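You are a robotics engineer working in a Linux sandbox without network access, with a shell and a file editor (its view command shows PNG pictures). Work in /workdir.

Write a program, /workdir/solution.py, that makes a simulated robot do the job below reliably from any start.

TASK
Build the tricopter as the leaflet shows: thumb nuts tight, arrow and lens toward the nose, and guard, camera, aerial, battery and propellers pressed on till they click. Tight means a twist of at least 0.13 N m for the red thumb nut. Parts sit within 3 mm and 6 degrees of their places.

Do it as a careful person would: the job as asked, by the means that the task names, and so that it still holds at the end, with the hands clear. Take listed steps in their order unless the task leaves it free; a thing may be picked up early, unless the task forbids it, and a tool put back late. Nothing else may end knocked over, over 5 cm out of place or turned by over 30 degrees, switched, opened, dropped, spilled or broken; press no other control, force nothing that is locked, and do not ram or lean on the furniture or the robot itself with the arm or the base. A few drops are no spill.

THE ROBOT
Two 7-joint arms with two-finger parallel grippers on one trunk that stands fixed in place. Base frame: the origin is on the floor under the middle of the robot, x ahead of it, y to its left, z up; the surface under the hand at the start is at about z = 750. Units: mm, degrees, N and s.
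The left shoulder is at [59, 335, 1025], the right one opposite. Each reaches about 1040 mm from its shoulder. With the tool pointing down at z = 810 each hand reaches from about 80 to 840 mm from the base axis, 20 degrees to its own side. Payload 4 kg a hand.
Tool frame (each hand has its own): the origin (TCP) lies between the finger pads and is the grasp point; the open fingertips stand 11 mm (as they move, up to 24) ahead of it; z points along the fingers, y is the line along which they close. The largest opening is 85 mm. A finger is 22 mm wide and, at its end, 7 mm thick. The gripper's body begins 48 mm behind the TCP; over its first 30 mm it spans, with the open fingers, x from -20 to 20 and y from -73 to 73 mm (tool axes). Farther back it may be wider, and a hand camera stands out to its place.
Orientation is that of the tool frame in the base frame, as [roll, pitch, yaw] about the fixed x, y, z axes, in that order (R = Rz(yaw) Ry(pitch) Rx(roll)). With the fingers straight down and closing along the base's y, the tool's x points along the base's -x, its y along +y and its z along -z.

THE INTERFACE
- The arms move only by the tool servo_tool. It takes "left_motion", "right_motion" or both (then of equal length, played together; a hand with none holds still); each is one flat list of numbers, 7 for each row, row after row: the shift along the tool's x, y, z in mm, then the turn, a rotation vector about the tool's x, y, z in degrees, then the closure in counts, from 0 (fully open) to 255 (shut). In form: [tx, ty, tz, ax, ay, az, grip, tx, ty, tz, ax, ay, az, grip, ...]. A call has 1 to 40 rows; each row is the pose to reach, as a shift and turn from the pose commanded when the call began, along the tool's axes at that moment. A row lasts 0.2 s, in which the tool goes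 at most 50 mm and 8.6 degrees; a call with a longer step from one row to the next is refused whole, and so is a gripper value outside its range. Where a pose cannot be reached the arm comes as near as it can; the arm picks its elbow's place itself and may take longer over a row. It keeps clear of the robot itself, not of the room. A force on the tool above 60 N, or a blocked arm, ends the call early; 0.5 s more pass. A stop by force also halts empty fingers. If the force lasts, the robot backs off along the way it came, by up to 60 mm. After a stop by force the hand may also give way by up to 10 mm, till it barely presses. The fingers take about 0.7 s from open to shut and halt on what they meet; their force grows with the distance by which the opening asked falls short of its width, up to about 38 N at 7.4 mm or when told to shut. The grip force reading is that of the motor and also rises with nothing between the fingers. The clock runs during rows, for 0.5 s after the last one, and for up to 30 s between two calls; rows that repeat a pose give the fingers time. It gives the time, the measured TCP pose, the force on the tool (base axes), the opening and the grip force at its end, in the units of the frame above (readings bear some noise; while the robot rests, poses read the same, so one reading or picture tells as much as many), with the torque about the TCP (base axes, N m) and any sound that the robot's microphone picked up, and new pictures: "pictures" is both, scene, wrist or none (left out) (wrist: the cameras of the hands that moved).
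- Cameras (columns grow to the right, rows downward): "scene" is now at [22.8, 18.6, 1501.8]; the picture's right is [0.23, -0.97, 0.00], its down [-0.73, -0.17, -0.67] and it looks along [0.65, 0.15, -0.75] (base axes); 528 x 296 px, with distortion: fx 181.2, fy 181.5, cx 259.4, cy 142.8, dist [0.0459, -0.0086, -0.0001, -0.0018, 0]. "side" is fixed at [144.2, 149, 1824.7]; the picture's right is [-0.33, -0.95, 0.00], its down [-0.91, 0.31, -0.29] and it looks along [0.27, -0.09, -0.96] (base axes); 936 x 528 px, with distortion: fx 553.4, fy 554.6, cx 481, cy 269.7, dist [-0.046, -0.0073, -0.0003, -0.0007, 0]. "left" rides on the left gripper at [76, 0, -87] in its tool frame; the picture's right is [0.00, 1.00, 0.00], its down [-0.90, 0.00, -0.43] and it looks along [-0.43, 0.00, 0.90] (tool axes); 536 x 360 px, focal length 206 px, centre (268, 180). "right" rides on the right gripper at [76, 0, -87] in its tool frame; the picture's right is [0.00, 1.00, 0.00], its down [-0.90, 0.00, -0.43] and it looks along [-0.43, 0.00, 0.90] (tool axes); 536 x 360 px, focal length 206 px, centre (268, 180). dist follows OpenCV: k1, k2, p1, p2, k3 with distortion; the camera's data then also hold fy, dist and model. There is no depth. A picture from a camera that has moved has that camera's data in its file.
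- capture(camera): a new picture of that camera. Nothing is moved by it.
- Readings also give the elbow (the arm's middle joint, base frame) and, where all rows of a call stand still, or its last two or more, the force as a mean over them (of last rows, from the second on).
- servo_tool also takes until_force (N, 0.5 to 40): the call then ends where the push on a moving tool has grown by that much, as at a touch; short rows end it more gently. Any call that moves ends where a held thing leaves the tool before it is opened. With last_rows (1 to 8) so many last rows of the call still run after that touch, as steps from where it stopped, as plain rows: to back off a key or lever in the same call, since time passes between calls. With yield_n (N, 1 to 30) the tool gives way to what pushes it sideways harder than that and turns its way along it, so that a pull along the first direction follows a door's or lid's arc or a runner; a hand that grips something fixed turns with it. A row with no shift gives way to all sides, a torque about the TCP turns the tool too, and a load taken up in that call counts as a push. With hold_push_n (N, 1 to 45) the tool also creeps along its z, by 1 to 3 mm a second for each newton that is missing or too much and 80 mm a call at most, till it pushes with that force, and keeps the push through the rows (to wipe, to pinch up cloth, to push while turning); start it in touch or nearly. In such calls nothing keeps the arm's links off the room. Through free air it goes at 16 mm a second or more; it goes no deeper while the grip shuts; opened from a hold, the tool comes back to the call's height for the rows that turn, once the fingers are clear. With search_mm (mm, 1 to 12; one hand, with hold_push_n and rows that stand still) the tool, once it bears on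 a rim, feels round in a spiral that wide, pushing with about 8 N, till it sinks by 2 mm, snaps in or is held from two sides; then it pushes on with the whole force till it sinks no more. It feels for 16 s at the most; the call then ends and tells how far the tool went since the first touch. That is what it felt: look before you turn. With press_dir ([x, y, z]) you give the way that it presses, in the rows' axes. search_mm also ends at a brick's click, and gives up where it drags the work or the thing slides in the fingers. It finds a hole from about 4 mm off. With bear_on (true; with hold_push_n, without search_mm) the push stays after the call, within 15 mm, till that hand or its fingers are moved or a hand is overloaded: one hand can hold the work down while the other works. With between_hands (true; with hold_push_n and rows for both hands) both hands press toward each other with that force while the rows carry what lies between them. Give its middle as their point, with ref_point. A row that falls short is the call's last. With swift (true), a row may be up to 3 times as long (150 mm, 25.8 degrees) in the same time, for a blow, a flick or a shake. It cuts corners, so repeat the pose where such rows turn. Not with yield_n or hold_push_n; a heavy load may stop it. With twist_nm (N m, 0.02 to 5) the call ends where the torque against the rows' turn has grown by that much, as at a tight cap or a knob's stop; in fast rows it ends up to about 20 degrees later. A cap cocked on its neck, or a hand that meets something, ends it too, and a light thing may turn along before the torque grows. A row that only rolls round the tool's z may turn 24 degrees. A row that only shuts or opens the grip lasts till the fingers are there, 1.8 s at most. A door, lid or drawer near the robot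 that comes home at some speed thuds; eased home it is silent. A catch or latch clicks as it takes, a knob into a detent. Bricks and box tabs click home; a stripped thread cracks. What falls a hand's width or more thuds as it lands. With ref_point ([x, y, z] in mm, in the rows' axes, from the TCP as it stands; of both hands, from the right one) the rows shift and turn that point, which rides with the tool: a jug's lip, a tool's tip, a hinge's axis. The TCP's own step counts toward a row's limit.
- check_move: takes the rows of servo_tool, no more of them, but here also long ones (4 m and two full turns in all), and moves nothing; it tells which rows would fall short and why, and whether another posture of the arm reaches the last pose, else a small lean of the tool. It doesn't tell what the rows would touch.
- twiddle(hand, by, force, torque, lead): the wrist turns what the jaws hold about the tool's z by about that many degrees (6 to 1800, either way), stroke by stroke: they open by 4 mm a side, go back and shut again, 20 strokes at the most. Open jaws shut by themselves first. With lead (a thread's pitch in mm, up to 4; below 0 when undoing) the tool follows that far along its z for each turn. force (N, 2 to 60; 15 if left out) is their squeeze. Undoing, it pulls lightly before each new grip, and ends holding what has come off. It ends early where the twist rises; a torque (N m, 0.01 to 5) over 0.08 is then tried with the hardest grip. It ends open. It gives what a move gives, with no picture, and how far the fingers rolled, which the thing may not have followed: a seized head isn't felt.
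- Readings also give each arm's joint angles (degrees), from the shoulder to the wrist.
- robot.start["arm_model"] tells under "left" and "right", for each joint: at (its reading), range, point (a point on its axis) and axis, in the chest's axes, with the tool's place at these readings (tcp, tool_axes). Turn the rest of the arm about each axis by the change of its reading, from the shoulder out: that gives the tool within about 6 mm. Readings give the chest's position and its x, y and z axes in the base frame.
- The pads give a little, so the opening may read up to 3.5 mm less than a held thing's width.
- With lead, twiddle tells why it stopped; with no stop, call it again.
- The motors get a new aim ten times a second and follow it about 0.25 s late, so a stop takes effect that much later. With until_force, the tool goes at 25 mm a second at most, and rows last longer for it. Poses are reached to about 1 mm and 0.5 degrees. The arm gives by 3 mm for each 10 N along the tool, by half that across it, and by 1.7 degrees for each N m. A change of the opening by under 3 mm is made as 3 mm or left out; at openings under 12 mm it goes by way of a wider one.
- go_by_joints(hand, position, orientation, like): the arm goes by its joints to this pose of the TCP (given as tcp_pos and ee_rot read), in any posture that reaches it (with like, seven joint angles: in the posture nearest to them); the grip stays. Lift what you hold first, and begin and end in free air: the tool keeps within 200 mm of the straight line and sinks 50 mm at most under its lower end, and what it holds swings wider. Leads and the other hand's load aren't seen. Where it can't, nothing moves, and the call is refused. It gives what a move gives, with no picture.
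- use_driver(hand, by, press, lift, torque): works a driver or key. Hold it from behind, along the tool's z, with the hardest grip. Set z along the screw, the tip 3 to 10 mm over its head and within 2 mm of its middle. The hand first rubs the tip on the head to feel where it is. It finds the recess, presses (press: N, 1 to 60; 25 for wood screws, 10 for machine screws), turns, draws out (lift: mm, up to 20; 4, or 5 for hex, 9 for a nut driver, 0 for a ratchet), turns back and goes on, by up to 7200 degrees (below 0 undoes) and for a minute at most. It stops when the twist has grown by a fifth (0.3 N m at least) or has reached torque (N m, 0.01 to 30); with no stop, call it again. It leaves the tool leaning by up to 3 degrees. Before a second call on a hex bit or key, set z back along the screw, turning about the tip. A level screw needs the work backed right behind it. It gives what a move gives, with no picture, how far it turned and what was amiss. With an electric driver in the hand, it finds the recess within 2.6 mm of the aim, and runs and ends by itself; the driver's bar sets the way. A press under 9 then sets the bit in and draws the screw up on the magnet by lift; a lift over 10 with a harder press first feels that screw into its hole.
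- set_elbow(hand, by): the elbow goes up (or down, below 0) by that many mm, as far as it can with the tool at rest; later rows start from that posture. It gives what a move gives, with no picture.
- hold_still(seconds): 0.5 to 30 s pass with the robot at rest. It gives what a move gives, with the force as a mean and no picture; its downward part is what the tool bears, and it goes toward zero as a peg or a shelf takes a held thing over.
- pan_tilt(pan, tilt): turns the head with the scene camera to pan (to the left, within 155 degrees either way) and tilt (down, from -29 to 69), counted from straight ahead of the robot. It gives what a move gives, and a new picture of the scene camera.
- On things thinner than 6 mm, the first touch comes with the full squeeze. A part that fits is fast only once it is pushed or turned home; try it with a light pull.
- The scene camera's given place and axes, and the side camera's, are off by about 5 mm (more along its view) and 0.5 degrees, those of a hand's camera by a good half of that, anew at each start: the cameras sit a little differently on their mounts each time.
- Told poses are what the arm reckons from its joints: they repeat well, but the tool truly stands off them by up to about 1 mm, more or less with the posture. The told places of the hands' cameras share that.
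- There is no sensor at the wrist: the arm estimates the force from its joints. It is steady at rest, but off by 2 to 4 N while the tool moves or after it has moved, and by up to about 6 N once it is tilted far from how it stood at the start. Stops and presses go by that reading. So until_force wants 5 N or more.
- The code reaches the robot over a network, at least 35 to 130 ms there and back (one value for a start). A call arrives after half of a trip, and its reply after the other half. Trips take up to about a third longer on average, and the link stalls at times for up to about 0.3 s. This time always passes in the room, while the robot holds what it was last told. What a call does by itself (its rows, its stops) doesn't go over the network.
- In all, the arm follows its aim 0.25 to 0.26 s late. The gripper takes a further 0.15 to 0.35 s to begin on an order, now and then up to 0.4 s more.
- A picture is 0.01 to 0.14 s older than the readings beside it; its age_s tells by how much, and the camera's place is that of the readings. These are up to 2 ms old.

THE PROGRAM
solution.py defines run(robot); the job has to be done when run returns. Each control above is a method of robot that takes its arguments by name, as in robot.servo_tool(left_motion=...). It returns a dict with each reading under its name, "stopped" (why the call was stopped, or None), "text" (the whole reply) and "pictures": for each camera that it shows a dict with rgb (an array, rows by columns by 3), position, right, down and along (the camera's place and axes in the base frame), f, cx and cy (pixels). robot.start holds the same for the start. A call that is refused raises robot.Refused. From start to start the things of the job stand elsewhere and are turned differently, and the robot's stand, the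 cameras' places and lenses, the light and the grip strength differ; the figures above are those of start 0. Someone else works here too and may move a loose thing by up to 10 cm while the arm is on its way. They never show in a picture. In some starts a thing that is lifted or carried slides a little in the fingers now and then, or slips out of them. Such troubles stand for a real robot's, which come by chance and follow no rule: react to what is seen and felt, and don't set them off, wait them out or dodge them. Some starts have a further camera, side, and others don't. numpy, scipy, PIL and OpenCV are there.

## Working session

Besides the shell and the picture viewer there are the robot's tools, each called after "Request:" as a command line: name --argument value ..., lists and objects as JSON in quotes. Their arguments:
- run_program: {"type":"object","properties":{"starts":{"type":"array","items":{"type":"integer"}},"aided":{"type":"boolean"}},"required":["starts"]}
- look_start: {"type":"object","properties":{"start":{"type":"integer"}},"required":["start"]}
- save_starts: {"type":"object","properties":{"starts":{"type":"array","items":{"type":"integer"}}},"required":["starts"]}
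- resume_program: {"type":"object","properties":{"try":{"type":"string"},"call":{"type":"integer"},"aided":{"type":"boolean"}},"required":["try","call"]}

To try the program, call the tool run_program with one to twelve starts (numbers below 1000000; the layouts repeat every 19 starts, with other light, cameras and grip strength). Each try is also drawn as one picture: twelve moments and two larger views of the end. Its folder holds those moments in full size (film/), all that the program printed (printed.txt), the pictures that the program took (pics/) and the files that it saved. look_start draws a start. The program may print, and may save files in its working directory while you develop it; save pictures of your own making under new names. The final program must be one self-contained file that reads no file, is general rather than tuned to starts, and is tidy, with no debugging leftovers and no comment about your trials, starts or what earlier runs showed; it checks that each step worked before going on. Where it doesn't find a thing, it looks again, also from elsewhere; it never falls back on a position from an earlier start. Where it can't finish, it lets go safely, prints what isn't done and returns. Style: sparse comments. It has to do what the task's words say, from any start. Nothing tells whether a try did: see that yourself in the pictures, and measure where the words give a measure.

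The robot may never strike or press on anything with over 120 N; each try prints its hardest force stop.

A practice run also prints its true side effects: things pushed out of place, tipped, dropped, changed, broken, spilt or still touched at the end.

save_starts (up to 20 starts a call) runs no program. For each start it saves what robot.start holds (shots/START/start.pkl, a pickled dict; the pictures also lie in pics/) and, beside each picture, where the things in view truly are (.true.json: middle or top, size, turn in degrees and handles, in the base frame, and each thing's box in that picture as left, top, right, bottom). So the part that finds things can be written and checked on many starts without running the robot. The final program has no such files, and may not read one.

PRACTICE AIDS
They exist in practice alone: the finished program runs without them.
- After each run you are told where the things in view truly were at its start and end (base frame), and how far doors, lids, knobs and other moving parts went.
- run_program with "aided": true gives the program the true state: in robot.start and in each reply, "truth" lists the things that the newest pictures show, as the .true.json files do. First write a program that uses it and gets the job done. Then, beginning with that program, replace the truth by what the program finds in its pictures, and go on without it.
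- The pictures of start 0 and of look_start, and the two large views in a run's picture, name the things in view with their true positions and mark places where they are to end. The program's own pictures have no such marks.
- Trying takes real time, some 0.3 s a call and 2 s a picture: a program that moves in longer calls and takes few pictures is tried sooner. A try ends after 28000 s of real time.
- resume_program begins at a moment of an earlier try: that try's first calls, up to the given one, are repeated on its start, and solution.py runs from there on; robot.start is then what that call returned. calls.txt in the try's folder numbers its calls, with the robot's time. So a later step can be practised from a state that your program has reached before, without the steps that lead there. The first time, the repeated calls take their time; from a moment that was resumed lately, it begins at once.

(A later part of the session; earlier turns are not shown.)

```bash
cd /workdir && cat src/c_parts.py src/d_vision.py
```

```text
# ---------------------------------------------------------------- the gripper and the parts

def finger_reach(opening):
    """How far the fingertips stand ahead of the TCP."""
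    return np.sqrt(57.5 ** 2 - (opening / 2 - 5.7) ** 2) - 33.2


def gripper(opening, cache={}):
    key = round(opening * 2) / 2
    if key not in cache:
        s, half, tip = Shape(), key / 2, finger_reach(key)
        knuckle, swing = np.array([half + 7.7, tip - 44.5]), np.radians(45 * (1 - key / 85))
        elbow = np.array([30.6 + 31.8 * np.cos(swing + 0.13 - 0.26), -83 + 31.8 * np.sin(swing - 0.13)])
        heel = knuckle + [18, -6.5]
        blob = lambda centre, r, width: [(x, *p) for p in circle(*centre, r, 8) for x in (-width, width)]
        pieces = [[(x, y, z) for x in (-11, 11) for y in (half, half + 7.5) for z in (tip - 38, tip)],
                  [(x, *p) for x in (-7.5, 7.5) for p in ((half + 5, tip - 1), (half + 9, tip - 2),
                                                          (half + 14, tip - 10), (half + 15, tip - 40),
                                                          (half + 5, tip - 40))],
                  blob(knuckle, 6.5, 19.5) + blob((13.2, -77), 7.5, 19.5),
                  blob(knuckle, 6.5, 14) + blob(heel, 6.5, 14),
                  blob(heel, 6.5, 14) + blob(elbow, 10, 14)]
        s.solids = [np.array(piece, float) * [1, side, 1] for piece in pieces for side in (-1, 1)]
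        s.solids.append(np.r_[lifted(rectangle(-31, 31, -20, 20), -63), lifted(circle(0, 0, 39), -80, -150)])
        cache[key] = s.done()
    return cache[key]


# ---------------------------------------------------------------- seeing

def likeness(rgb, ink):
    """How well colours (1 is the table's grey) match an ink, from 0 to 1."""
    name = INKS[ink]
    top, low = rgb.max(-1), rgb.min(-1)
    if name in HUES:
        r, g, b = np.moveaxis(rgb, -1, 0)
        hue = np.degrees(np.arctan2(np.sqrt(3) * (g - b), 2 * r - g - b))
        centre, width = HUES[name]
        return ramp(abs(wrap(hue - centre)), 1.7 * width, 0.8 * width) * ramp((top - low) / (top + 0.08), 0.1, 0.28)
    if name == 'dark':
        return ramp(top, 0.85, 0.55)
    pale = ramp((top - low) / (top + 0.08), 0.35, 0.2)
    return pale * ramp(low, 0.7, 1.2) if name == 'light' else pale


class View:
    """A picture, its camera's pose, and the things known to stand in the way of sight."""

    def __init__(self, rgb, camera, lens, blockers=()):
        self.camera, self.lens, self.blockers = camera, lens, list(blockers)
        self.rgb = np.float32(rgb)
        lower = self.rgb[:self.rgb.shape[0] * 2 // 3:3, ::3].reshape(-1, 3)
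        pale = lower[(np.ptp(lower, axis=1) < 0.25 * lower.max(1)) & (lower.min(1) > 50) & (lower.max(1) < 245)]
        if len(pale) > 200:
            self.rgb /= np.float32(np.median(pale / pale.mean(1)[:, None], axis=0) * np.median(pale.mean(1)))
        else:
            self.rgb /= 128
        self.size = np.array(rgb.shape[1::-1])
        self.cache = {}

    @property
    def eye(self):
        return self.camera[:3, 3]

    def project(self, points):
        p = (points - self.eye) @ self.camera[:3, :3]
        return p[..., :2] / np.maximum(p[..., 2:], 1.0) * self.lens[0] + self.lens[1:]

    def on_level(self, pixels, z):
        pixels = np.asarray(pixels, float)
        ray = np.concatenate([(pixels - self.lens[1:]) / self.lens[0], np.ones_like(pixels[..., :1])], -1)
        ray = ray @ self.camera[:3, :3].T
        return self.eye + ray * (z - self.eye[2]) / np.minimum(ray[..., 2:], -1e-3)

    def sample(self, pixels):
        return cv2.remap(self.rgb, np.float32(pixels), None, cv2.INTER_CUBIC, borderMode=cv2.BORDER_REPLICATE)

    def sees(self, points, others=(), border=3):
        pixels = self.project(points)
        seen = ((pixels > border) & (pixels < self.size - 1 - border)).all(1)
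        for shape, T, margin in self.blockers + list(others):
            if seen.any():
                seen[seen] = ~shape.hides(T, points[seen], self.eye, margin)
        return seen

    def ink_map(self, ink):
        if ink not in self.cache:
            self.cache[ink] = np.float32(likeness(cv2.GaussianBlur(self.rgb, (0, 0), 0.6), ink))
        return self.cache[ink]

    def edge_maps(self):
        if 'edges' not in self.cache:
            smooth = np.sqrt(np.maximum(cv2.GaussianBlur(self.rgb, (0, 0), 0.7), 0) + 0.05)
            gx, gy = (cv2.Sobel(smooth, cv2.CV_32F, *d, scale=1 / 8) for d in ((1, 0), (0, 1)))
            maps = []
            for a in np.arange(8) * np.pi / 8:
                across, along = (norm(gx * np.cos(b) + gy * np.sin(b)) for b in (a, a + np.pi / 2))
                strength = np.float32(ramp(across - along, 0.008, 0.05))
                maps.append(cv2.GaussianBlur(cv2.dilate(strength, np.ones((2, 2))), (2 * 2 + 1,) * 2, 0.9))
            self.cache['edges'] = np.array(maps)
        return self.cache['edges']


def outline_in(view, shape, T, others=()):
    """The shape's edge points that the view shows: points, pixels, outward normals, inks and their numbers."""
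    e, R = shape.edges, T[:3, :3]
    points = apply(T, e[:, :3])
    along, face1, face2, out = (e[:, k:k + 3] @ R.T for k in (3, 6, 9, 12))
    sight = unit(view.eye - points)
    side = unit(np.cross(along, sight)) * e[:, 16:17]
    points, out = points + side, out + side
    front1, front2 = (face1 * sight).sum(1) > 0, (face2 * sight).sum(1) > 0
    marked = (face1 == face2).all(1)
    crease = front1 & front2 & ~marked
    keep = np.where(e[:, 16] != 0, abs((along * sight).sum(1)) < 0.97,
                    (front1 != front2) | (marked & ((face1 * sight).sum(1) > 0.3)) | (crease & (e[:, 17] > 0)))
    keep[keep] = view.sees(points[keep], [*others, (shape, T, -0.25)])
    points, along, out = points[keep], along[keep], out[keep]
    pixels = view.project(points)
    normal = unit(view.project(points + 0.1 * along) - pixels)[:, ::-1] * [1, -1]
    normal *= np.where(((view.project(points + 0.1 * out) - pixels) * normal).sum(1) < 0, -1, 1)[:, None]
    inks = np.where(crease[keep], INKS.index('any'), e[keep, 15]).astype(int)
    return points, pixels, normal, inks, np.flatnonzero(keep)


def find_edges(view, pixels, normal, inks, reach):
    """For each point, the offset along its normal to the best fitting edge in the picture, and that edge's merit."""
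    steps = np.arange(-np.ceil(reach) - 2, np.ceil(reach) + 2.1, 0.5)
    line = pixels[:, None] + normal[:, None] * steps[:, None]
    aside = (normal[:, ::-1] * [0.6, -0.6])[:, None]
    profile = np.maximum((view.sample(line - aside) + view.sample(line + aside)) / 2, 0)
    slope = norm(profile[:, 2:] - profile[:, :-2])
    before, here, after = slope[:, 1:-3], slope[:, 2:-2], slope[:, 3:-1]
    inner, outer = profile[:, :-6], profile[:, 6:]
    level = (inner.mean(-1) + outer.mean(-1)) / 2 + 0.15
    merit = ramp(here / level, 0.05, 0.3) * (0.7 + 0.3 * ramp(here / level, 0.3, 1.2))
    for ink in np.unique(inks):
        rows = inks == ink
        if INKS[ink] in HUES:
            merit[rows] *= (0.1 + 0.9 * likeness(inner[rows], ink)) * (1 - 0.7 * likeness(outer[rows], ink))
        elif INKS[ink] != 'any':
            rise = (outer[rows].mean(-1) - inner[rows].mean(-1)) / level[rows]
            merit[rows] *= ramp(rise if INKS[ink] == 'dark' else -rise, 0.0, 0.25)
    merit *= (here >= before) & (here > after)
    offset = steps[3:-3] + 0.25 * np.clip((before - after) / np.minimum(before - 2 * here + after, -1e-6), -1, 1)
    best = (merit * np.exp(-0.5 * (offset / reach) ** 2)).argmax(1)
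    rows = np.arange(len(pixels))
    return offset[rows, best], merit[rows, best]


def paint_match(view, shape, T, others=()):
    points = apply(T, shape.paint[:, :3])
    keep = ((shape.paint[:, 3:6] @ T[:3, :3].T) * unit(view.eye - points)).sum(1) > 0.2
    keep[keep] = view.sees(points[keep], [*others, (shape, T, -0.25)])
    return view.project(points[keep]), shape.paint[keep, 6].astype(int)


class Fit:
    def __init__(self, T, edges=0.0, colour=0.0, count=0, spread=None):
        self.T, self.edges, self.colour, self.count = T, edges, colour, count
        self.spread = np.full(6, 99.0) if spread is None else spread
        self.score = edges * (0.4 + 0.6 * colour) * min(1.0, count / 20)


def refine(shape, T, views, slack, others=(), reaches=(4, 3, 2, 1.5, 1.5), prior=None):
    """Move the shape till its edges lie on the pictures' edges. slack: the play in shift (mm) and turn (degrees)."""
    prior = T if prior is None else prior
    stiffness = np.diag(1 / np.asarray(slack, float) ** 2)
    for reach in reaches:
        rows, offsets, merits = [], [], []
        for view in views:
            points, pixels, normal, inks, _ = outline_in(view, shape, T, others)
            if len(points):
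                offset, merit = find_edges(view, pixels, normal, inks, reach)
                gain = np.stack([((view.project(points + 0.01 * a) - pixels) * normal).sum(1) / 0.01
                                 for a in (X, Y, Z)], 1)
                rows.append(np.c_[gain, np.radians(np.cross(points - T[:3, 3], gain))])
                offsets.append(offset)
                merits.append(merit)
        if not rows:
            return Fit(T)
        J, offset, merit = np.vstack(rows), np.concatenate(offsets), np.concatenate(merits)
        drift = np.r_[T[:3, 3] - prior[:3, 3], turn_of(T[:3, :3] @ prior[:3, :3].T)]
        step = np.zeros(6)
        for width in (reach, reach / 2, reach / 3, reach / 3):
            weight = merit / (1 + ((offset - J @ step) / width) ** 2) ** 2
            firmness = J.T @ (J * weight[:, None]) + stiffness
            step = np.linalg.solve(firmness, J.T @ (weight * offset) - stiffness @ drift)
        T = pose(T[:3, 3] + step[:3], turn(step[3:]) @ T[:3, :3])
    edges = np.mean(ramp(merit, 0.05, 0.4) * ramp(abs(offset - J @ step), 1.3, 0.6))
    colours = []
    for view in views:
        pixels, inks = paint_match(view, shape, T, others)
        colours += [view.ink_map(ink)[v, u] for (u, v), ink in zip(np.rint(pixels).astype(int), inks)]
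    colour = np.mean(colours) if colours else 1.0
    return Fit(T, edges, colour, len(merit), np.sqrt(np.diag(np.linalg.inv(firmness))))
```

```bash
cd /workdir && cat dev.py util.py mont.py fr.py pm.py gr2.py lib0.py
```

```text
import sys,glob,json,pickle,time
from scipy.optimize import least_squares
for _f in sorted(glob.glob('/workdir/src/[a-z]_*.py')): exec(compile(open(_f).read(),_f,'exec'))
import util
from mont import mont
np.set_printoptions(precision=2,suppress=True,linewidth=160)
NOM=pose([76.29,0,-87.14],np.array([[0,-0.90267,-0.43036],[1,0,0],[0,-0.43036,0.90267]]))
def cam_of(c):
    U,_,V=np.linalg.svd(np.stack([c['right'],c['down'],c['along']],1));return pose(c['position'],U@V)
def draw(view,items,sc=3,box=None,others=(),gamma=0.8):
    im=(np.clip(view.rgb/2,0,1)**gamma*255).astype(np.uint8)[:,:,::-1]
    im=cv2.resize(im,None,fx=sc,fy=sc,interpolation=cv2.INTER_CUBIC)
    for shape,T in items:
        P,px,n,inks,_=outline_in(view,shape,T,others)
        if not len(P):continue
        off,m=find_edges(view,px,n,inks,1.5)
        for p,o,mm in zip(px,off,m):
            cv2.circle(im,tuple(np.rint(((p+0.5)*sc-0.5)*16).astype(int)),14,(0,255,0) if mm>0.2 and abs(o)<0.8 else (255,0,255),-1,cv2.LINE_AA,4)
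    if box is not None:
        c,h=box;c=(np.asarray(c)+0.5)*sc;im=cv2.getRectSubPix(im,(int(2*h*sc),int(2*h*sc)),tuple(np.rint(c)-0.5))
    return im
def geofit(build,params,free,groups,iters=(3,2,1.5,1.5),verbose=True):
    """groups: list of (T, [views], slack); refines the named params together with the poses."""
    params=dict(params);counts=[];orig=Shape.count
    def mk(p,rec=False):
        it=iter(counts)
        def cnt(self,l):
            if rec: counts.append(orig(self,l));return counts[-1]
            return next(it)
        Shape.count=cnt;s=build(**p);Shape.count=orig;return s
    s=mk(params,True);Ts=[g[0] for g in groups];p0=dict(params)
    for reach in iters:
        s=mk(params);D=[(mk({**params,k:params[k]+0.02}).edges-s.edges)/0.02 for k in free]
        rows=[];o=[];m=[];n=len(free)+6*len(groups)
        for gi,(T0,views,slack) in enumerate(groups):
            T=Ts[gi]
            for v in views:
                P,px,nr,inks,idx=outline_in(v,s,T)
                if not len(P):continue
                off,me=find_edges(v,px,nr,inks,reach)
                gain=np.stack([((v.project(P+0.01*a)-px)*nr).sum(1)/0.01 for a in (X,Y,Z)],1)
                J=np.zeros((len(P),n))
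                for k,d in enumerate(D):
                    J[:,k]=((d[idx,:3]@T[:3,:3].T)*gain).sum(1)+d[idx,16]*np.sign(s.edges[idx,16])*norm(gain)
                J[:,len(free)+6*gi:len(free)+6*gi+6]=np.c_[gain,np.radians(np.cross(P-T[:3,3],gain))]
                rows.append(J);o.append(off);m.append(me)
        J=np.vstack(rows);o=np.concatenate(o);m=np.concatenate(m)
        K=np.diag(1/np.r_[np.full(len(free),1.5),np.concatenate([g[2] for g in groups])]**2)
        dr=np.r_[[params[k]-p0[k] for k in free],np.concatenate([np.r_[T[:3,3]-g[0][:3,3],turn_of(T[:3,:3]@g[0][:3,:3].T)] for T,g in zip(Ts,groups)])]
        st=np.zeros(n)
        for w in (reach,reach/2,reach/3,reach/3):
            W=m/(1+((o-J@st)/w)**2)**2;H=J.T@(J*W[:,None])+K;st=np.linalg.solve(H,J.T@(W*o)-K@dr)
        for k,name in enumerate(free):params[name]+=st[k]
        for gi in range(len(groups)):
            x=st[len(free)+6*gi:][:6];Ts[gi]=pose(Ts[gi][:3,3]+x[:3],turn(x[3:])@Ts[gi][:3,:3])
    sd=np.sqrt(np.diag(np.linalg.inv(H)))*0.5
    if verbose:print(' '.join(f'{k}={params[k]:.2f}({sd[i]:.2f})' for i,k in enumerate(free)),'inl',np.mean((m>0.2)&(abs(o-J@st)<0.7)).round(2))
    return params,Ts
LENS=np.array([206.5,267.5,179.5])
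def views0(tag,hand=None):
    M=pickle.load(open('/workdir/mount0.pkl','rb'));out=[]
    for l in util.loadlog('/workdir/runs/004_start0'):
        if l['tag']==tag and hand in(None,l['hand']):
            tool=cam_of(l)@inv(NOM);out.append(View(l['rgb'],tool@M[l['hand']],LENS,[(gripper(85),tool,2.)]))
    return out
def crops(V,P,h,sc,items=(),cols=3,out='/tmp/a.png'):
    ims=[draw(v,items if isinstance(items,(list,tuple)) else items(i),sc,(v.project(np.array(P,float)),h))[::-1,::-1] for i,v in enumerate(V)]
    if out: mont(ims,out,cols,1,flip=False)
    return ims
import numpy as np, cv2, json, pickle
def load(png):
    c=json.load(open(png[:-4]+'.json')); c={k:(np.array(v) if isinstance(v,list) else v) for k,v in c.items()}
    c['rgb']=cv2.imread(png)[:,:,::-1].copy(); return c
def ray(c,u,v):
    K=np.array([[c['f'],0,c['cx']],[0,c.get('fy',c['f']),c['cy']],[0,0,1.]])
    x,y=cv2.undistortPoints(np.array([[[u,v]]],float),K,np.array(c.get('dist',np.zeros(5)),float))[0,0]
    return c['along']+x*c['right']+y*c['down']
def hit(c,u,v,z):
    d=ray(c,u,v); return c['position']+d*(z-c['position'][2])/d[2]
def proj(c,P):
    P=np.asarray(P,float); d=P-c['position']
    z=d@c['along']; x=d@c['right']/z; y=d@c['down']/z
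    if 'dist' in c:
        k1,k2,p1,p2,k3=c['dist']; r2=x*x+y*y; s=1+k1*r2+k2*r2*r2
        x,y=x*s+2*p1*x*y+p2*(r2+2*x*x),y*s+p1*(r2+2*y*y)+2*p2*x*y
    return np.stack([c['cx']+c['f']*x,c['cy']+c.get('fy',c['f'])*y],-1)
def tri(obs):
    A=np.zeros((3,3));b=np.zeros(3)
    for c,u,v in obs:
        d=ray(c,u,v);d/=np.linalg.norm(d);M=np.eye(3)-np.outer(d,d);A+=M;b+=M@c['position']
    return np.linalg.solve(A,b)
import glob
from scipy.spatial.transform import Rotation as Rot
from scipy.optimize import least_squares
def loadlog(d):
    log=json.load(open(d+'/log.json')); fs=[f for f in sorted(glob.glob(d+'/pics/*.png')) if not f.split('/')[-1].startswith('000')]
    assert len(fs)==len(log),(len(fs),len(log))
    for l,f in zip(log,fs):
        l.update(load(f)); l['file']=f; l['p']=np.array(l['p']); l['R']=np.array(l['R'])
    return log
def axes(c): return np.stack([c['right'],c['down'],c['along']],1)
def corrected(c,x):
    A=axes(c); U,_,V=np.linalg.svd(A); A=U@V; B=A@Rot.from_rotvec(x[3:6],degrees=True).as_matrix()
    d=dict(c); d['position']=c['position']+A@x[:3]; d['right'],d['down'],d['along']=B.T
    if len(x)>6: d['f']=c['f']+x[6]; d['cx']=c['cx']+x[7]; d['cy']=c['cy']+x[8]
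    return d
def rect(c,o,z,half,res,yaw=0):
    a=np.arange(half[0],-half[0],-res);b=np.arange(half[1],-half[1],-res)
    X,Y=np.meshgrid(a,b,indexing='ij');cs,sn=np.cos(np.radians(yaw)),np.sin(np.radians(yaw))
    P=np.stack([o[0]+cs*X-sn*Y,o[1]+sn*X+cs*Y,X*0+z],-1)
    uv=proj(c,P).astype(np.float32)
    return cv2.remap(c['rgb'],uv[...,0],uv[...,1],cv2.INTER_CUBIC),uv
def grid(im,half,res,step=10):
    im=im[:,:,::-1].copy();ov=im.copy()
    for a in np.arange(-(half[0]//step)*step,half[0],step):
        y=int(round((half[0]-a)/res));cv2.line(ov,(0,y),(im.shape[1],y),(255,255,0),1);cv2.putText(im,str(int(a)),(0,y-2),0,0.35,(0,255,255),1)
    for a in np.arange(-(half[1]//step)*step,half[1],step):
        x=int(round((half[1]-a)/res));cv2.line(ov,(x,0),(x,im.shape[0]),(255,255,0),1);cv2.putText(im,str(int(a)),(x+2,10),0,0.35,(0,255,255),1)
    return cv2.addWeighted(im,0.8,ov,0.2,0)
import cv2,glob,numpy as np,sys
def mont(files,out,cols=3,sc=1.2,crop=None,flip=True):
    a=[]
    for f in files:
        x=cv2.imread(f) if isinstance(f,str) else f
        if flip:x=x[::-1,::-1]
        if crop: x=x[crop[1]:crop[3],crop[0]:crop[2]]
        x=cv2.resize(x,None,fx=sc,fy=sc,interpolation=cv2.INTER_CUBIC)
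        if isinstance(f,str): cv2.putText(x,f.split('/')[-1][:-4],(3,14),0,0.5,(0,255,255),1)
        a.append(x)
    while len(a)%cols:a.append(a[0]*0)
    cv2.imwrite(out,np.vstack([np.hstack(a[i:i+cols]) for i in range(0,len(a),cols)]))
exec(open('dev.py').read())
def frame(top=3.,hw=50.,nw=30.,sx=22.,nx=44.,x0=-50.,x1=124.,cx=107.2,cl=12.7,cw=12.8,cz=9.5,p0=41.8,p1=73.9,py=16.,pr=1.5,pz=25.,st=37.2,sr=2.4,sz=19.5,kk=17.,kr=2.,kz=10.,bx=-36.,by=-32.,br=2.5,bz=10.5,wall=3.):
    s=Shape(2.0)
    s.prism(np.array([(x0,-hw),(sx,-hw),(nx,-nw),(nx,nw),(sx,hw),(x0,hw)]),0,top)
    s.prism(rectangle(nx-5,x1,-nw,nw),0,top)
    for sg in (1,-1):
        path=np.array([(-22,-hw),(sx,-hw),(nx,-nw),(98,-nw)])*[1,sg]
        path=path[::sg]
        for a,b in zip(path,path[1:]): s.wall(a,b,0,top,'dark')
        for x in (p0,p1): s.rod(x,sg*py,pr,top,pz,'light',ends=())
        s.prism(rectangle(-64,-24,*sorted((sg*51,sg*64.5))),0,5.5)
        s.prism(rectangle(-64,-51,*sorted((sg*22,sg*51))),0,5.5)
        s.prism(rectangle(100,137.5,*sorted((sg*30.5,sg*44))),0,5.5)
        s.prism(rectangle(124.5,137.5,*sorted((sg*16,sg*31))),0,5.5)
    s.wall((x0,20),(x0,-20),0,top,'dark');s.wall((x1,-14),(x1,14),0,top,'dark')
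    for d in ((0,1),(0,-1),(-1,0)):
        s.rod(d[0]*st,d[1]*st,sr,top,sz,'light',ends=());s.rod(d[0]*kk,d[1]*kk,kr,top,kz)
    s.rod(bx,by,br,top,bz,'brass',ends=(1,))
    s.prism(rectangle(cx-cl,cx+cl,-cw,cw),top,cz,'navy')
    s.face(rectangle(-45,20,-45,45),top,'dark')
    return s.done()
if __name__=='__main__':
  log=util.loadlog('runs/004_start0');F=frame();cal={}
  for hand in ('left','right'):
    Ls=[l for l in log if l['hand']==hand and l['tag']=='frame']
    x=np.array([1.86,0.11,0.44,0.12,0.16,-0.2,0,-0.5,-0.5]) if hand=='left' else np.array([0,0,0,0,0,0,0,-.5,-.5])
    T=flat(501.7,29.9,751,0.08)
    def views(x): return [View(l['rgb'],cam_of(l)@pose(x[:3],turn(x[3:6])),np.array([206.5,268,180])+x[6:],[(gripper(85),cam_of(l)@inv(NOM),2.)]) for l in Ls]
    for it in range(4):
        V=views(x);fits=[refine(F,T,[v],[3,3,3,1,1,1],reaches=(8,6,4,3,2,1.5,1.5) if it==0 else (3,2,1.5,1.5)) for v in V]
        obs=[]
        for v,f in zip(V,fits):
            P,px,n,inks,_=outline_in(v,F,f.T);o,m=find_edges(v,px,n,inks,1.5);obs.append((apply(inv(f.T),P),px+n*o[:,None],n,m))
        def res(y):
            Tn=pose(T[:3,3]+y[9:12],turn([0,0,y[12]])@T[:3,:3]);r=[]
            for v,l,(P,q,n,m) in zip(V,Ls,obs):
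                v.camera=cam_of(l)@pose(y[:3],turn(y[3:6]));v.lens=np.array([206.5,268,180])+y[6:9]
                r.append(((v.project(apply(Tn,P))-q)*n).sum(1)*m)
            return np.r_[np.concatenate(r),(y[6:9]-[0,-.5,-.5])*100]
        s=least_squares(res,np.r_[x,0,0,0,0],loss='soft_l1',f_scale=0.4);x=s.x[:9];T=pose(T[:3,3]+s.x[9:12],turn([0,0,s.x[12]])@T[:3,:3])
    print(hand,x,T[:3,3],yaw_of(T),np.median(abs(s.fun)))
    for f,l in zip(fits,Ls):print((f.T[:3,3]-T[:3,3]),turn_of(f.T@inv(T)),round(f.edges,2),f.count,l['q'])
    cal[hand]=x
    p={k:v for k,v in zip(frame.__code__.co_varnames,frame.__defaults__)}
    geofit(frame,p,[k for k in p if k not in('hw','kk','kr','kz','wall','pz','sz','top')],[(f.T,[v],[.5,.5,.5,.1,.1,.1]) for f,v in zip(fits,V)])
    if hand=='left': mont([draw(V[i],[(F,fits[i].T)]) for i in (9,13)],'/tmp/a.png',1,1,(0,200,1608,1000))
  pickle.dump(cal,open('cal0.pkl','wb'))
exec(open('dev.py').read())
def arm(x0=10.,hw=8.,top=11.,step=53.,mx=104.,br=14.5,mr=11.,m0=15.,m1=26.,cr=9.,m2=29.,h1=5.6,h2=5.6,e0=58.,e1=79.,ew=6.,ez=14.,sr=1.6,k=17.,wr=4.5):
    s=Shape()
    s.prism(rectangle(x0,step,-hw,hw),3,top);s.prism(rectangle(step-1,mx,-hw,hw),0,top)
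    s.wall((x0,hw),(x0,-hw),3,top,'navy')
    s.wall((x0,-hw),(step,-hw),3,top,'navy');s.wall((step,hw),(x0,hw),3,top,'navy')
    s.wall((step,-hw),(90,-hw),0,top,'navy');s.wall((90,hw),(step,hw),0,top,'navy')
    s.rod(mx,0,br,0,top,'navy');s.rod(mx,0,mr,m0,m1,'dark',ends=(1,));s.rod(mx,0,10,top,m0);s.rod(mx,0,cr,m1,m2,'dark',ends=(1,))
    s.ring(mx,0,wr,m2+0.5,'light');s.rod(mx,0,sr,m2,37)
    s.mark(square(k,0,h1),top,'dark');s.mark(square(37,0,h2),top,'dark')
    s.prism(rectangle(e0,e1,-ew,ew),top,ez,'red')
    return s.done()
def plate(x0=-24.,x1=30.,hw=17.,w=3.,tw=9.5,tl=46.,tz=3.,h=5.8,hx=37.):
    s=Shape()
    s.prism(rectangle(x0,x1,-hw,hw),0,12,'any',crease=True);s.mark(rectangle(x0+w,x1-w,-hw+w,hw-w),12,'any')
    for a,r0 in ((90,hw),(-90,hw),(180,-x0)):
        t=Shape();t.prism(rectangle(r0-1,tl,-tw,tw),0,tz)
        for p,q in (((r0,-tw),(tl,-tw)),((tl,-tw),(tl,tw)),((tl,tw),(r0,tw))):t.wall(p,q,0,tz,'any',True)
        t.mark(square(hx,0,h),tz,'dark');s.add(t,flat(0,0,0,a))
    return s.done()
def nut(r=11.,z0=3.,z1=15.,h=2.6):
    s=Shape(1.2);s.rod(0,0,r,z0,z1,'red');s.ring(0,0,h,z1,'dark');return s.done()
def sleeve(r=6.,z1=12.,h=2.3):
    s=Shape(1.);s.rod(0,0,r,0,z1,'yellow');s.ring(0,0,h,z1,'dark');return s.done()
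def board(hw=21.,t=1.6,h=4.4,p=16.,c0=15.,c1=20.,cl=8.,cz=8.,k0=-13.5,k1=-4.5,kw=4.5,a0=0.,a1=7.,a2=16.,aw=2.,ah=5.5,cx=0.):
    s=Shape();s.prism(square(0,0,2*hw),0,t,'green')
    for a,b in itertools.product((-p,p),(-p,p)):s.mark(square(a,b,h),t,'dark')
    for sg in(1,-1):s.prism(rectangle(cx-cl,cx+cl,*sorted((sg*c0,sg*c1))),t,cz,'light')
    s.mark(rectangle(k0,k1,-kw,kw),t+0.8,'dark')
    s.mark(np.array([(a0,-aw),(a1,-aw),(a1,-ah),(a2,0),(a1,ah),(a1,aw),(a0,aw)]),t,'light')
    return s.done()
def guard(hw=22.5,z0=11.,z1=18.,r=4.5,p=16.,iw=19.):
    s=Shape();s.prism(square(0,0,2*hw),z0,z1,'orange',crease=True)
    s.solids.append(np.r_[lifted(square(0,0,2*hw),z1),lifted(square(0,0,2*iw),20)])
    for a,b in itertools.product((-p,p),(-p,p)):s.rod(a,b,r,0,z0,'orange',ends=(-1,))
    return s.done()
def batt(hl=24.,hw=14.,z1=19.,b=12.,bw=14.,c=2.):
    s=Shape();s.prism(np.array([(-hl+c,-hw),(hl-c,-hw),(hl,-hw+c),(hl,hw-c),(hl-c,hw),(-hl+c,hw),(-hl,hw-c),(-hl,-hw+c)]),0,z1,'any',crease=True)
    for sg in (1,-1):
        s.wall((-b*sg,-bw*sg),(b*sg,-bw*sg),0,z1,'blue')
        s.line((sg*b,-hw,z1),(sg*b,hw,z1),Z,Z,X*sg,'blue')
        for t in(1,-1):s.line((sg*b,t*bw,0),(sg*b,t*bw,z1),Y*t,Y*t,X*sg,'blue')
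    return s.done()
def camera(hl=9.,hw=9.5,z1=20.,lr=6.,l1=19.,lz=13.):
    s=Shape(1.2);s.prism(rectangle(-hl,hl,-hw,hw),0,z1,'dark')
    t=Shape(1.2);t.rod(0,0,lr,hl,l1,'dark',ends=(1,));s.add(t,pose((0,0,lz),turn(Y*90)));return s.done()
def aerial(r=6.5,b=10.,z1=34.,r2=4.,br=6.5):
    s=Shape(1.2);s.rod(0,0,br,0,b,'brass');s.rod(0,0,r,b,z1,'light',ends=());s.rod(0,0,r2,z1,37);s.ring(0,0,r2,37,'light',1);s.ring(0,0,r,z1,'light',1);return s.done()
def prop(r=6.,z1=11.,L=47.,w=7.,xm=26.,bz=6.,pitch=0.25,x0=6.,sweep=0.,r1=3.,z2=14.):
    s=Shape();s.rod(0,0,r,0,z1,'lime');s.rod(0,0,r1,z1,z2);s.ring(0,0,r1,z2,'lime',1)
    a=np.radians(np.arange(-150,151,15.));u=np.cos(a)
    x=xm+np.where(u>0,L-xm,xm-x0+2)*u;y=w*np.sin(a)
    P=np.c_[x,y+sweep*x/47,bz+pitch*y];t=Shape();n=unit([0,-pitch,1])
    for p,q in zip(P,P[1:]):t.line(p,q,n,n,unit(np.cross(q-p,n)),'lime',inset=0)
    t.solids.append(np.r_[P-0.4*Z,P+0.1*Z])
    for yaw in(0,180):s.add(t,flat(0,0,0,yaw))
    return s.done()
def at(c,yaw,off,z=750): return flat(*c,z,yaw)@pose(off)
jobs=dict(arm=(arm,'arm',at((457,322),100,(-64,0,0))),plate=(plate,'plate',at((564,321),18,(8,0,0))),nut=(nut,'nut',at((509,191),0,(0,0,0))),sleeve=(sleeve,'nut',at((512,135),0,(0,0,0))),
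 board=(board,'board',at((640,-195),21,(0,0,0),760)),guard=(guard,'guard',at((562,-91),20,(0,0,0))),batt=(batt,'batt',at((434,-194),10,(0,0,0))),camera=(camera,'camera',at((781,-267),121,(-5,0,0))),
 aerial=(aerial,'aerial',flat(417,-249,756.5,-68)@pose((-18.5,0,0),turn(Y*90))),prop=(prop,'prop',at((369,-140),78,(0,0,0))))
if __name__=='__main__':
  ims=[]
  for name in sys.argv[1:] or jobs:
    b,tag,T=jobs[name];V=views0(tag);p={k:v for k,v in zip(b.__code__.co_varnames,b.__defaults__)}
    T=refine(b(),T,V,[2,2,.5,.1,.1,3],reaches=(8,6,4,3,2)).T
    print(name,end=' ');p,Ts=geofit(b,p,list(p),[(T,V,[1,1,.3,.1,.1,1])],iters=(5,4,3,2,1.5,1.5))
    s=b(**p);print('    ',apply(Ts[0],s.centre),yaw_of(Ts[0]).round(1),np.ptp(s.corners,axis=0),[round(refine(s,Ts[0],[v],[.5,.5,.5,.1,.1,1]).edges,2) for v in V])
    h=min(100,s.radius*1.9)
    ims+=[cv2.resize(np.ascontiguousarray(x),(380,380)) for x in crops([V[0],V[-1]],apply(Ts[0],s.centre),h,190/h,[(s,Ts[0])],out=None)]
  mont(ims,'/tmp/a.png',5,1,flip=False)
exec(open('dev.py').read())
log=util.loadlog('runs/004_start0');cal=pickle.load(open('cal1.pkl','rb'))
LENS=np.array([206.5,267.5,179.5])
def jaws(Ax=-11.,Ay=42.6,Bz=10.5,By=42.6,Cx=10.,Cz=9.5,Dx=7.5,Dy=55.6,Dy2=55.3,Ex=19.5,Ey=20.3,Ey2=29.9,Fx=13.5,Fy=70.7,Fy2=72.3,Gx=24.,Gz=-56.3,Hx=21.3,Kx=19.5,Ky=33.8,Ky2=38.2,Iy=10.3,Gy=6.3):
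    s=Shape(0.7)
    for a,b,out in (((Ax,Ay,-23),(Ax,Ay,5),-X-Y),((-6,By,Bz),(6,By,Bz),Z-Y),((Cx,43.5,Cz),(Cx,48,Cz),X+Z),((Dx,Dy,-22.5),(Dx,Dy2,-9.3),Y),
        ((Ex,Ey,-59.8),(Ex,Ey2,-49),Z-Y),((Fx,Fy,-56.8),(Fx,Fy2,-42),Y),((Gx,Gy+1,Gz),(Gx,Gy+5.5,Gz),X+Z),((Gx,Gy,Gz),(Hx,1.5,Gz),X+Z)):
        for sg in (1,-1):
            m=np.array([1,sg,1]);n=unit([1,0,-1]);s.line(a*m,b*m,n,n,out*m,'dark',inset=0)
    return s.done()
groups=[]
for st in range(1,19):
    d=pickle.load(open(f'shots/{st}/start.pkl','rb'))
    for h in ('left','right'):
        v=View(d['pictures'][h]['rgb'],NOM,LENS);groups.append([np.eye(4),[v],[2,2,2,.3,.3,.3]])
J=jaws()
def calib(J,views):
    best=None
    for dx,dy in itertools.product((-3,0,3),(-3,0,3)):
        f=refine(J,pose([dx,dy,0]),views,[3,3,3,.4,.4,.4],reaches=(10,7,5,3,2,1.5,1.5),prior=np.eye(4))
        if best is None or f.score>best.score:best=f
    return best
ref={}
for h in ('left','right'):
    x=cal[3,h,0];C=NOM@pose(x[:3],turn(x[3:6]));ref[h]=NOM@inv(C)
    vs=[View(l['rgb'],NOM,LENS) for l in log if l['hand']==h and l['op']>84 and l['tag'] in('nut','arm','board','guard','plate')][:8]
    groups.append([ref[h],vs,[.15,.15,.6,.08,.1,.05]])
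p={k:v for k,v in zip(jaws.__code__.co_varnames,jaws.__defaults__)}
for g in groups[:-2]:g[0]=calib(J,g[1]).T
for it in range(4):
    p,Ts=geofit(jaws,p,[k for k in p if k not in('Kx','Ky','Ky2','Iy','Ax','By','Ex','Fx','Dx','Cx')],groups,iters=(2,1.5,1.5))
    J=jaws(**p);fs=[calib(J,g[1]) for g in groups]
    E=np.array([np.r_[(inv(f.T)@NOM)[:3,3]-NOM[:3,3],turn_of(inv(f.T))] for f in fs])
    if it==3:print('mean',E[:-2].mean(0),'sd',E[:-2].std(0),np.round([f.edges for f in fs],2))
    for h,f in zip(('left','right'),fs[-2:]):
        D=f.T@inv(ref[h])
        if it==3:print(h,D[:3,3],turn_of(D),f.spread)
    for g,f in zip(groups[:-2],fs):g[0]=f.T
for h,g in zip(('left','right'),groups[-2:]):
    for v in g[1][:0]:
        D=calib(J,[v]).T@inv(ref[h]);print(h,D[:3,3],turn_of(D))

mont([draw(groups[-1][1][0],[(J,fs[-1].T)])],'/tmp/a.png',1,1,(0,0,1608,500))
pickle.dump(p,open('jaws.pkl','wb'))

pickle.dump({h:inv(f.T)@NOM for h,f in zip(('left','right'),fs[-2:])},open('mount0.pkl','wb'))
import numpy as np, cv2
from scipy.spatial.transform import Rotation as Rot
def rpy(a): return Rot.from_euler('xyz',a,degrees=True).as_matrix()
def rz(a): return Rot.from_euler('z',a,degrees=True).as_matrix()
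def ry(a): return Rot.from_euler('y',a,degrees=True).as_matrix()
def rx(a): return Rot.from_euler('x',a,degrees=True).as_matrix()
DOWN=np.diag([-1.,1,-1])
def down(yaw=0,tilt=0): return rz(yaw)@ry(-tilt)@DOWN
CAM=np.array([76.,0,-87])
class Hand:
    def __init__(s,robot,name):
        s.robot=robot;s.name=name;s.grip=0;s.read(robot.start);s.p,s.R=s.mp.copy(),s.mR.copy()
    def read(s,r):
        s.r=r;n=s.name;s.mp=np.array(r[n+'_tcp_pos'],float);s.mR=rpy(r[n+'_ee_rot']);s.f=np.array(r[n+'_wrist_force']);s.tq=np.array(r[n+'_wrist_torque']);s.op=r[n+'_opening'];s.q=r[n+'_joint angles']
    def go(s,p=None,R=None,grip=None,step=45,turn=8,hold=0,**kw):
        p=s.p if p is None else np.array(p,float);R=s.R if R is None else R
        if grip is not None:s.grip=grip
        while True:
            d=s.R.T@(p-s.p);w=Rot.from_matrix(s.R.T@R).as_rotvec(degrees=True)
            n=max(1,int(np.ceil(max(np.linalg.norm(d)/step,np.linalg.norm(w)/turn))))
            m=min(n,40-hold);rows=[]
            for i in list(range(1,m+1))+[m]*hold: rows+=[*(d*i/n),*(w*i/n),s.grip]
            r=s.robot.servo_tool(**{s.name+'_motion':[float(x) for x in rows]},**kw);s.read(r)
            s.p=s.p+s.R@d*m/n;s.R=s.R@Rot.from_rotvec(w*m/n,degrees=True).as_matrix()
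            if r['stopped']:
                print('STOP',r['stopped']);s.p,s.R=s.mp.copy(),s.mR.copy();break
            if np.linalg.norm(s.mp-s.p)>3 or np.linalg.norm(Rot.from_matrix(s.mR.T@s.R).as_rotvec(degrees=True))>1.5 or not r['text'].startswith('t:'):
                print('SHORT',r['text'].split('\nt:')[0][:600],[l for l in r['text'].split('\n') if ':' not in l[:30]],s.mp-s.p);s.p,s.R=s.mp.copy(),s.mR.copy();break
            if m==n:break
        return r
    def cam_to(s,c,R,**kw): return s.go(np.array(c)-R@CAM,R,**kw)
    def show(s,tag=''):
        print(tag,s.name,'t',s.r['t'],'p',s.mp,'err',(s.mp-s.p).round(2),Rot.from_matrix(s.mR@s.R.T).as_rotvec(degrees=True).round(2),'f',s.f,'tq',s.tq,'op',s.op,'q',s.q)
```

View /workdir/start0/pics/000_side.png

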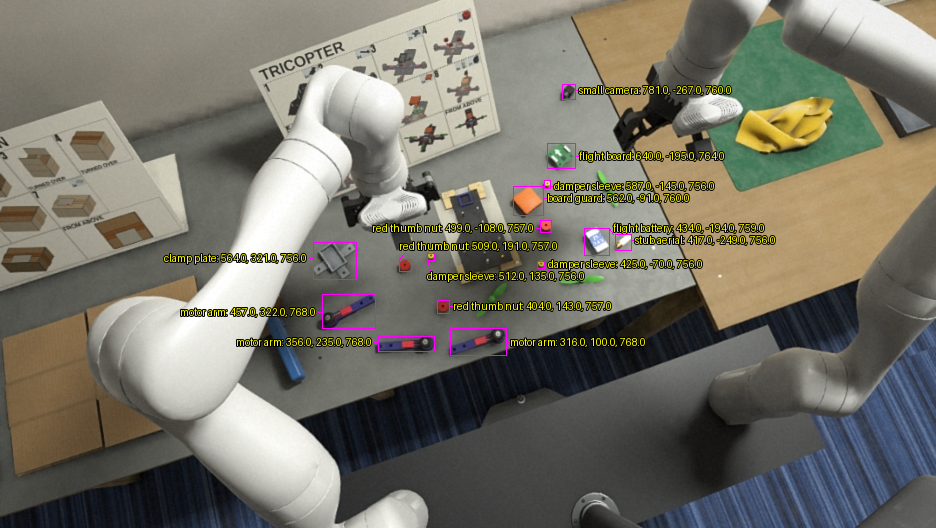

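```bash
cd /workdir && ls runs/* | head -40; sed -n 1,60p truth.txt; cat solution.py; ls shots/1 shots/1/pics
```

```text
runs/002_start0:
calls.txt
film
film.png
pics
printed.txt
solution.py

runs/003_start0:
calls.txt
film
film.png
pics
printed.txt
solution.py

runs/004_start0:
calls.txt
film
film.png
log.json
pics
printed.txt
solution.py
--- 0 ['scene', 'right', 'left', 'side'] [515.6, 171.7, 993.8] [-180.0, 0.1, -180.0] [484.3, -246.3, 1061.9] [180.0, 0.1, -180.0] [0.0, -0.1, 1024.9] [13.3, 48.2] {'scene': ((296, 528, 3), 181.2), 'right': ((360, 536, 3), 206.5), 'left': ((360, 536, 3), 206.5), 'side': ((528, 936, 3), 553.4)}
   board guard [562.0, -91.0, 760.0] [45.0, 45.0, 20.0] -70.0 0 [750.0, 770.0] 
   clamp plate [564.0, 321.0, 756.0] [92.0, 76.0, 12.0] -72.0 0 [750.0, 762.0] 
   damper sleeve [425.0, -70.0, 756.0] [12.0, 12.0, 12.0] 84.0 0 [750.0, 762.0] 
   damper sleeve [512.0, 135.0, 756.0] [12.0, 12.0, 12.0] 149.0 0 [750.0, 762.0] 
   damper sleeve [560.0, 167.0, 756.0] [12.0, 12.0, 12.0] 154.0 0 [750.0, 762.0] 
   damper sleeve [587.0, -145.0, 756.0] [12.0, 12.0, 12.0] -114.0 0 [750.0, 762.0] 
   flight battery [434.0, -194.0, 759.0] [28.0, 48.0, 19.0] -80.0 0 [750.0, 769.0] 
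   flight board [640.0, -195.0, 764.0] [42.0, 42.0, 8.0] -69.0 0 [760.0, 768.0] 
   motor arm [316.0, 100.0, 768.0] [108.0, 29.0, 37.0] -91.0 0 [750.0, 787.0] 
   motor arm [356.0, 235.0, 768.0] [108.0, 29.0, 37.0] -105.0 0 [750.0, 787.0] 
   motor arm [457.0, 322.0, 768.0] [108.0, 29.0, 37.0] 100.0 0 [750.0, 787.0] 
   red thumb nut [404.0, 143.0, 757.0] [23.0, 23.0, 15.0] -135.0 0 [750.0, 765.0] 
   red thumb nut [499.0, -108.0, 757.0] [23.0, 23.0, 15.0] -54.0 0 [750.0, 765.0] 
   red thumb nut [509.0, 191.0, 757.0] [23.0, 23.0, 15.0] 151.0 0 [750.0, 765.0] 
   small camera [781.0, -267.0, 760.0] [19.0, 28.0, 20.0] 31.0 0 [750.0, 770.0] 
   stub aerial [417.0, -249.0, 756.0] [13.0, 13.0, 37.0] -68.0 90 [750.0, 763.0] 
--- 1 ['scene', 'right', 'left', 'side'] [416.0, 196.8, 1082.1] [-180.0, 0.0, -179.9] [473.8, -266.5, 1011.4] [-180.0, 0.1, -180.0] [-0.0, -0.1, 1024.7] [-2.6, 57.5] {'scene': ((296, 528, 3), 228.3), 'right': ((360, 536, 3), 206.5), 'left': ((360, 536, 3), 206.5), 'side': ((528, 936, 3), 577.0)}
   board guard [339.0, -234.0, 760.0] [45.0, 45.0, 20.0] 101.0 0 [750.0, 770.0] 
   clamp plate [723.0, 319.0, 756.0] [92.0, 76.0, 12.0] 162.0 0 [750.0, 762.0] 
   damper sleeve [390.0, -95.0, 756.0] [12.0, 12.0, 12.0] 48.0 0 [750.0, 762.0] 
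   damper sleeve [516.0, -73.0, 756.0] [12.0, 12.0, 12.0] -101.0 0 [750.0, 762.0] 
   damper sleeve [543.0, -112.0, 756.0] [12.0, 12.0, 12.0] 155.0 0 [750.0, 762.0] 
   damper sleeve [624.0, 129.0, 756.0] [12.0, 12.0, 12.0] 61.0 0 [750.0, 762.0] 
   flight battery [412.0, -309.0, 759.0] [28.0, 48.0, 19.0] -75.0 0 [750.0, 769.0] 
   flight board [522.0, -212.0, 764.0] [42.0, 42.0, 8.0] -55.0 0 [760.0, 768.0] 
   motor arm [369.0, 281.0, 768.0] [108.0, 29.0, 37.0] -54.0 0 [750.0, 787.0] 
   motor arm [508.0, 141.0, 768.0] [108.0, 29.0, 37.0] -146.0 0 [750.0, 787.0] 
   motor arm [557.0, 274.0, 768.0] [108.0, 29.0, 37.0] -108.0 0 [750.0, 787.0] 
   red thumb nut [381.0, 10.0, 757.0] [23.0, 23.0, 15.0] 19.0 0 [750.0, 765.0] 
   red thumb nut [417.0, 153.0, 757.0] [23.0, 23.0, 15.0] -177.0 0 [750.0, 765.0] 
   red thumb nut [676.0, 131.0, 757.0] [23.0, 23.0, 15.0] -131.0 0 [750.0, 765.0] 
   small camera [591.0, -281.0, 760.0] [19.0, 28.0, 20.0] -115.0 0 [750.0, 770.0] 
   stub aerial [567.0, -68.0, 756.0] [13.0, 13.0, 37.0] 178.0 90 [750.0, 763.0] 
--- 2 ['scene', 'right', 'left', 'side'] [501.2, 209.5, 1021.0] [-180.0, 0.0, 179.9] [505.7, -199.0, 1048.3] [-180.0, 0.0, -180.0] [-0.0, 0.0, 1024.7] [0.6, 54.0] {'scene': ((296, 528, 3), 215.5), 'right': ((360, 536, 3), 206.5), 'left': ((360, 536, 3), 206.5), 'side': ((528, 936, 3), 591.5)}
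   board guard [649.0, -208.0, 760.0] [45.0, 45.0, 20.0] 176.0 0 [750.0, 770.0] 
   clamp plate [607.0, 363.0, 756.0] [92.0, 76.0, 12.0] 180.0 0 [750.0, 762.0] 
   damper sleeve [457.0, 8.0, 756.0] [12.0, 12.0, 12.0] 167.0 0 [750.0, 762.0] 
   damper sleeve [602.0, 268.0, 756.0] [12.0, 12.0, 12.0] -66.0 0 [750.0, 762.0] 
   damper sleeve [711.0, -124.0, 756.0] [12.0, 12.0, 12.0] 140.0 0 [750.0, 762.0] 
   damper sleeve [719.0, -196.0, 756.0] [12.0, 12.0, 12.0] 25.0 0 [750.0, 762.0] 
   flight battery [564.0, -129.0, 759.0] [28.0, 48.0, 19.0] -79.0 0 [750.0, 769.0] 
   flight board [651.0, -85.0, 764.0] [42.0, 42.0, 8.0] -110.0 0 [760.0, 768.0] 
   motor arm [413.0, 197.0, 768.0] [108.0, 29.0, 37.0] -18.0 0 [750.0, 787.0] 
   motor arm [487.0, 314.0, 768.0] [108.0, 29.0, 37.0] -73.0 0 [750.0, 787.0] 
   motor arm [547.0, 185.0, 768.0] [108.0, 29.0, 37.0] 173.0 0 [750.0, 787.0] 
   red thumb nut [418.0, 318.0, 757.0] [23.0, 23.0, 15.0] -101.0 0 [750.0, 765.0] 
   red thumb nut [681.0, 259.0, 757.0] [23.0, 23.0, 15.0] -113.0 0 [750.0, 765.0] 
   red thumb nut [694.0, 356.0, 757.0] [23.0, 23.0, 15.0] 141.0 0 [750.0, 765.0] 
   small camera [808.0, -249.0, 760.0] [19.0, 28.0, 20.0] 123.0 0 [750.0, 770.0] 
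   stub aerial [636.0, -11.0, 756.0] [13.0, 13.0, 37.0] 82.0 90 [750.0, 763.0] 
--- 3 ['scene', 'right', 'left', 'side'] [442.5, 126.2, 1041.1] [180.0, 0.0, -179.8] [489.5, -236.6, 1034.9] [-180.0, 0.1, -180.0] [-0.1, 0.0, 1024.8] [7.6, 55.4] {'scene': ((296, 528, 3), 205.7), 'right': ((360, 536, 3), 206.5), 'left': ((360, 536, 3), 206.5), 'side': ((528, 936, 3), 501.4)}
   board guard [413.0, -218.0, 760.0] [45.0, 45.0, 20.0] 130.0 0 [750.0, 770.0] 
   clamp plate [704.0, 353.0, 756.0] [92.0, 76.0, 12.0] -14.0 0 [750.0, 762.0] 
   damper sleeve [418.0, 127.0, 756.0] [12.0, 12.0, 12.0] 157.0 0 [750.0, 762.0] 
   damper sleeve [459.0, -105.0, 756.0] [12.0, 12.0, 12.0] 176.0 0 [750.0, 762.0] 
   damper sleeve [660.0, -20.0, 756.0] [12.0, 12.0, 12.0] -125.0 0 [750.0, 762.0] 
   damper sleeve [710.0, 7.0, 756.0] [12.0, 12.0, 12.0] 131.0 0 [750.0, 762.0] 
   flight battery [739.0, -298.0, 759.0] [28.0, 48.0, 19.0] -162.0 0 [750.0, 769.0] 
   flight board [680.0, -70.0, 764.0] [42.0, 42.0, 8.0] -91.0 0 [760.0, 768.0] 
import numpy as np, cv2
from scipy.spatial.transform import Rotation as Rot
def rpy(a): return Rot.from_euler('xyz',a,degrees=True).as_matrix()
def rz(a): return Rot.from_euler('z',a,degrees=True).as_matrix()
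def ry(a): return Rot.from_euler('y',a,degrees=True).as_matrix()
def rx(a): return Rot.from_euler('x',a,degrees=True).as_matrix()
DOWN=np.diag([-1.,1,-1])
def down(yaw=0,tilt=0): return rz(yaw)@ry(-tilt)@DOWN
CAM=np.array([76.,0,-87])
class Hand:
    def __init__(s,robot,name):
        s.robot=robot;s.name=name;s.grip=0;s.read(robot.start);s.p,s.R=s.mp.copy(),s.mR.copy()
    def read(s,r):
        s.r=r;n=s.name;s.mp=np.array(r[n+'_tcp_pos'],float);s.mR=rpy(r[n+'_ee_rot']);s.f=np.array(r[n+'_wrist_force']);s.tq=np.array(r[n+'_wrist_torque']);s.op=r[n+'_opening'];s.q=r[n+'_joint angles']
    def go(s,p=None,R=None,grip=None,step=45,turn=8,hold=0,**kw):
        p=s.p if p is None else np.array(p,float);R=s.R if R is None else R
        if grip is not None:s.grip=grip
        while True:
            d=s.R.T@(p-s.p);w=Rot.from_matrix(s.R.T@R).as_rotvec(degrees=True)
            n=max(1,int(np.ceil(max(np.linalg.norm(d)/step,np.linalg.norm(w)/turn))))
            m=min(n,40-hold);rows=[]
            for i in list(range(1,m+1))+[m]*hold: rows+=[*(d*i/n),*(w*i/n),s.grip]
            r=s.robot.servo_tool(**{s.name+'_motion':[float(x) for x in rows]},**kw);s.read(r)
            s.p=s.p+s.R@d*m/n;s.R=s.R@Rot.from_rotvec(w*m/n,degrees=True).as_matrix()
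            if r['stopped']:
                print('STOP',r['stopped']);s.p,s.R=s.mp.copy(),s.mR.copy();break
            if np.linalg.norm(s.mp-s.p)>3 or np.linalg.norm(Rot.from_matrix(s.mR.T@s.R).as_rotvec(degrees=True))>1.5 or not r['text'].startswith('t:'):
                print('SHORT',r['text'].split('\nt:')[0][:600],[l for l in r['text'].split('\n') if ':' not in l[:30]],s.mp-s.p);s.p,s.R=s.mp.copy(),s.mR.copy();break
            if m==n:break
        return r
    def cam_to(s,c,R,**kw): return s.go(np.array(c)-R@CAM,R,**kw)
    def show(s,tag=''):
        print(tag,s.name,'t',s.r['t'],'p',s.mp,'err',(s.mp-s.p).round(2),Rot.from_matrix(s.mR@s.R.T).as_rotvec(degrees=True).round(2),'f',s.f,'tq',s.tq,'op',s.op,'q',s.q)
import json
def run(robot):
    L=Hand(robot,'left');Rh=Hand(robot,'right')
    log=[]
    def snap(h,tag):
        r=h.go(hold=1,pictures='wrist');h.show(tag)
        log.append(dict(tag=tag,hand=h.name,p=h.mp.tolist(),R=h.mR.tolist(),op=h.op,q=h.q,cam=r['pictures'][h.name]['position'].tolist()))
    def orbit(h,tag,P,yaws,z,off,tilt=0):
        for yaw in yaws:
            R=down(yaw,tilt)
            p=np.array([*P,z])+rz(yaw)@np.array([off,0,0])
            h.go(p,R);snap(h,tag)
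    for h,sg in ((L,1),(Rh,-1)):
        o=Rh if h is L else L
        o.go([400,-sg*380,1000],down(0))
        h.go([510,25,900],down(0))
        for g in (0,60,110,150,190,220,255,0):
            h.go(grip=g,hold=4);snap(h,'grip%d'%g)
        orbit(h,'frame',[515,25],[0,45,90,135,180,225,270],815,10)
        orbit(h,'frame',[500,25],[270,180,90,0],795,10)
        orbit(h,'frame',[560,25],[0,90,180],795,10)
        orbit(h,'frame',[520,25],[90],810,-10,40)
        orbit(h,'frame',[520,25],[0],810,-10,30)
        h.go(h.p+[0,0,80],down(0))
        if h is L: P=[('arm',[457,322]),('plate',[564,321]),('nut',[510,165])]
        else: P=[('board',[640,-195]),('guard',[562,-91]),('batt',[434,-194]),('aerial',[417,-249]),('prop',[370,-140]),('camera',[781,-267])]
        for tag,p in P:
            h.go([*p,860],down(0))
            if tag=='camera':
                orbit(h,tag,p,[0,45,90],795,-15,20)
                orbit(h,tag,p,[90,135,180,225,270],795,15)
                orbit(h,tag,p,[180,90],820,15)
            else:
                orbit(h,tag,p,[0,90,180,270],802 if tag=='arm' else 790,25)
                orbit(h,tag,p,[180],820,60)
                if p[0]>430: orbit(h,tag,p,[90],805,-10,45)
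            h.go(h.p+[0,0,60],down(90))
        h.go([400,sg*380,1000],down(0))
    json.dump(log,open('log.json','w'))
shots/1:
pics
start.pkl

shots/1/pics:
000_left.json
000_left.png
000_left.true.json
000_right.json
000_right.png
000_right.true.json
000_scene.json
000_scene.png
000_scene.true.json
000_side.json
000_side.png
000_side.true.json
```

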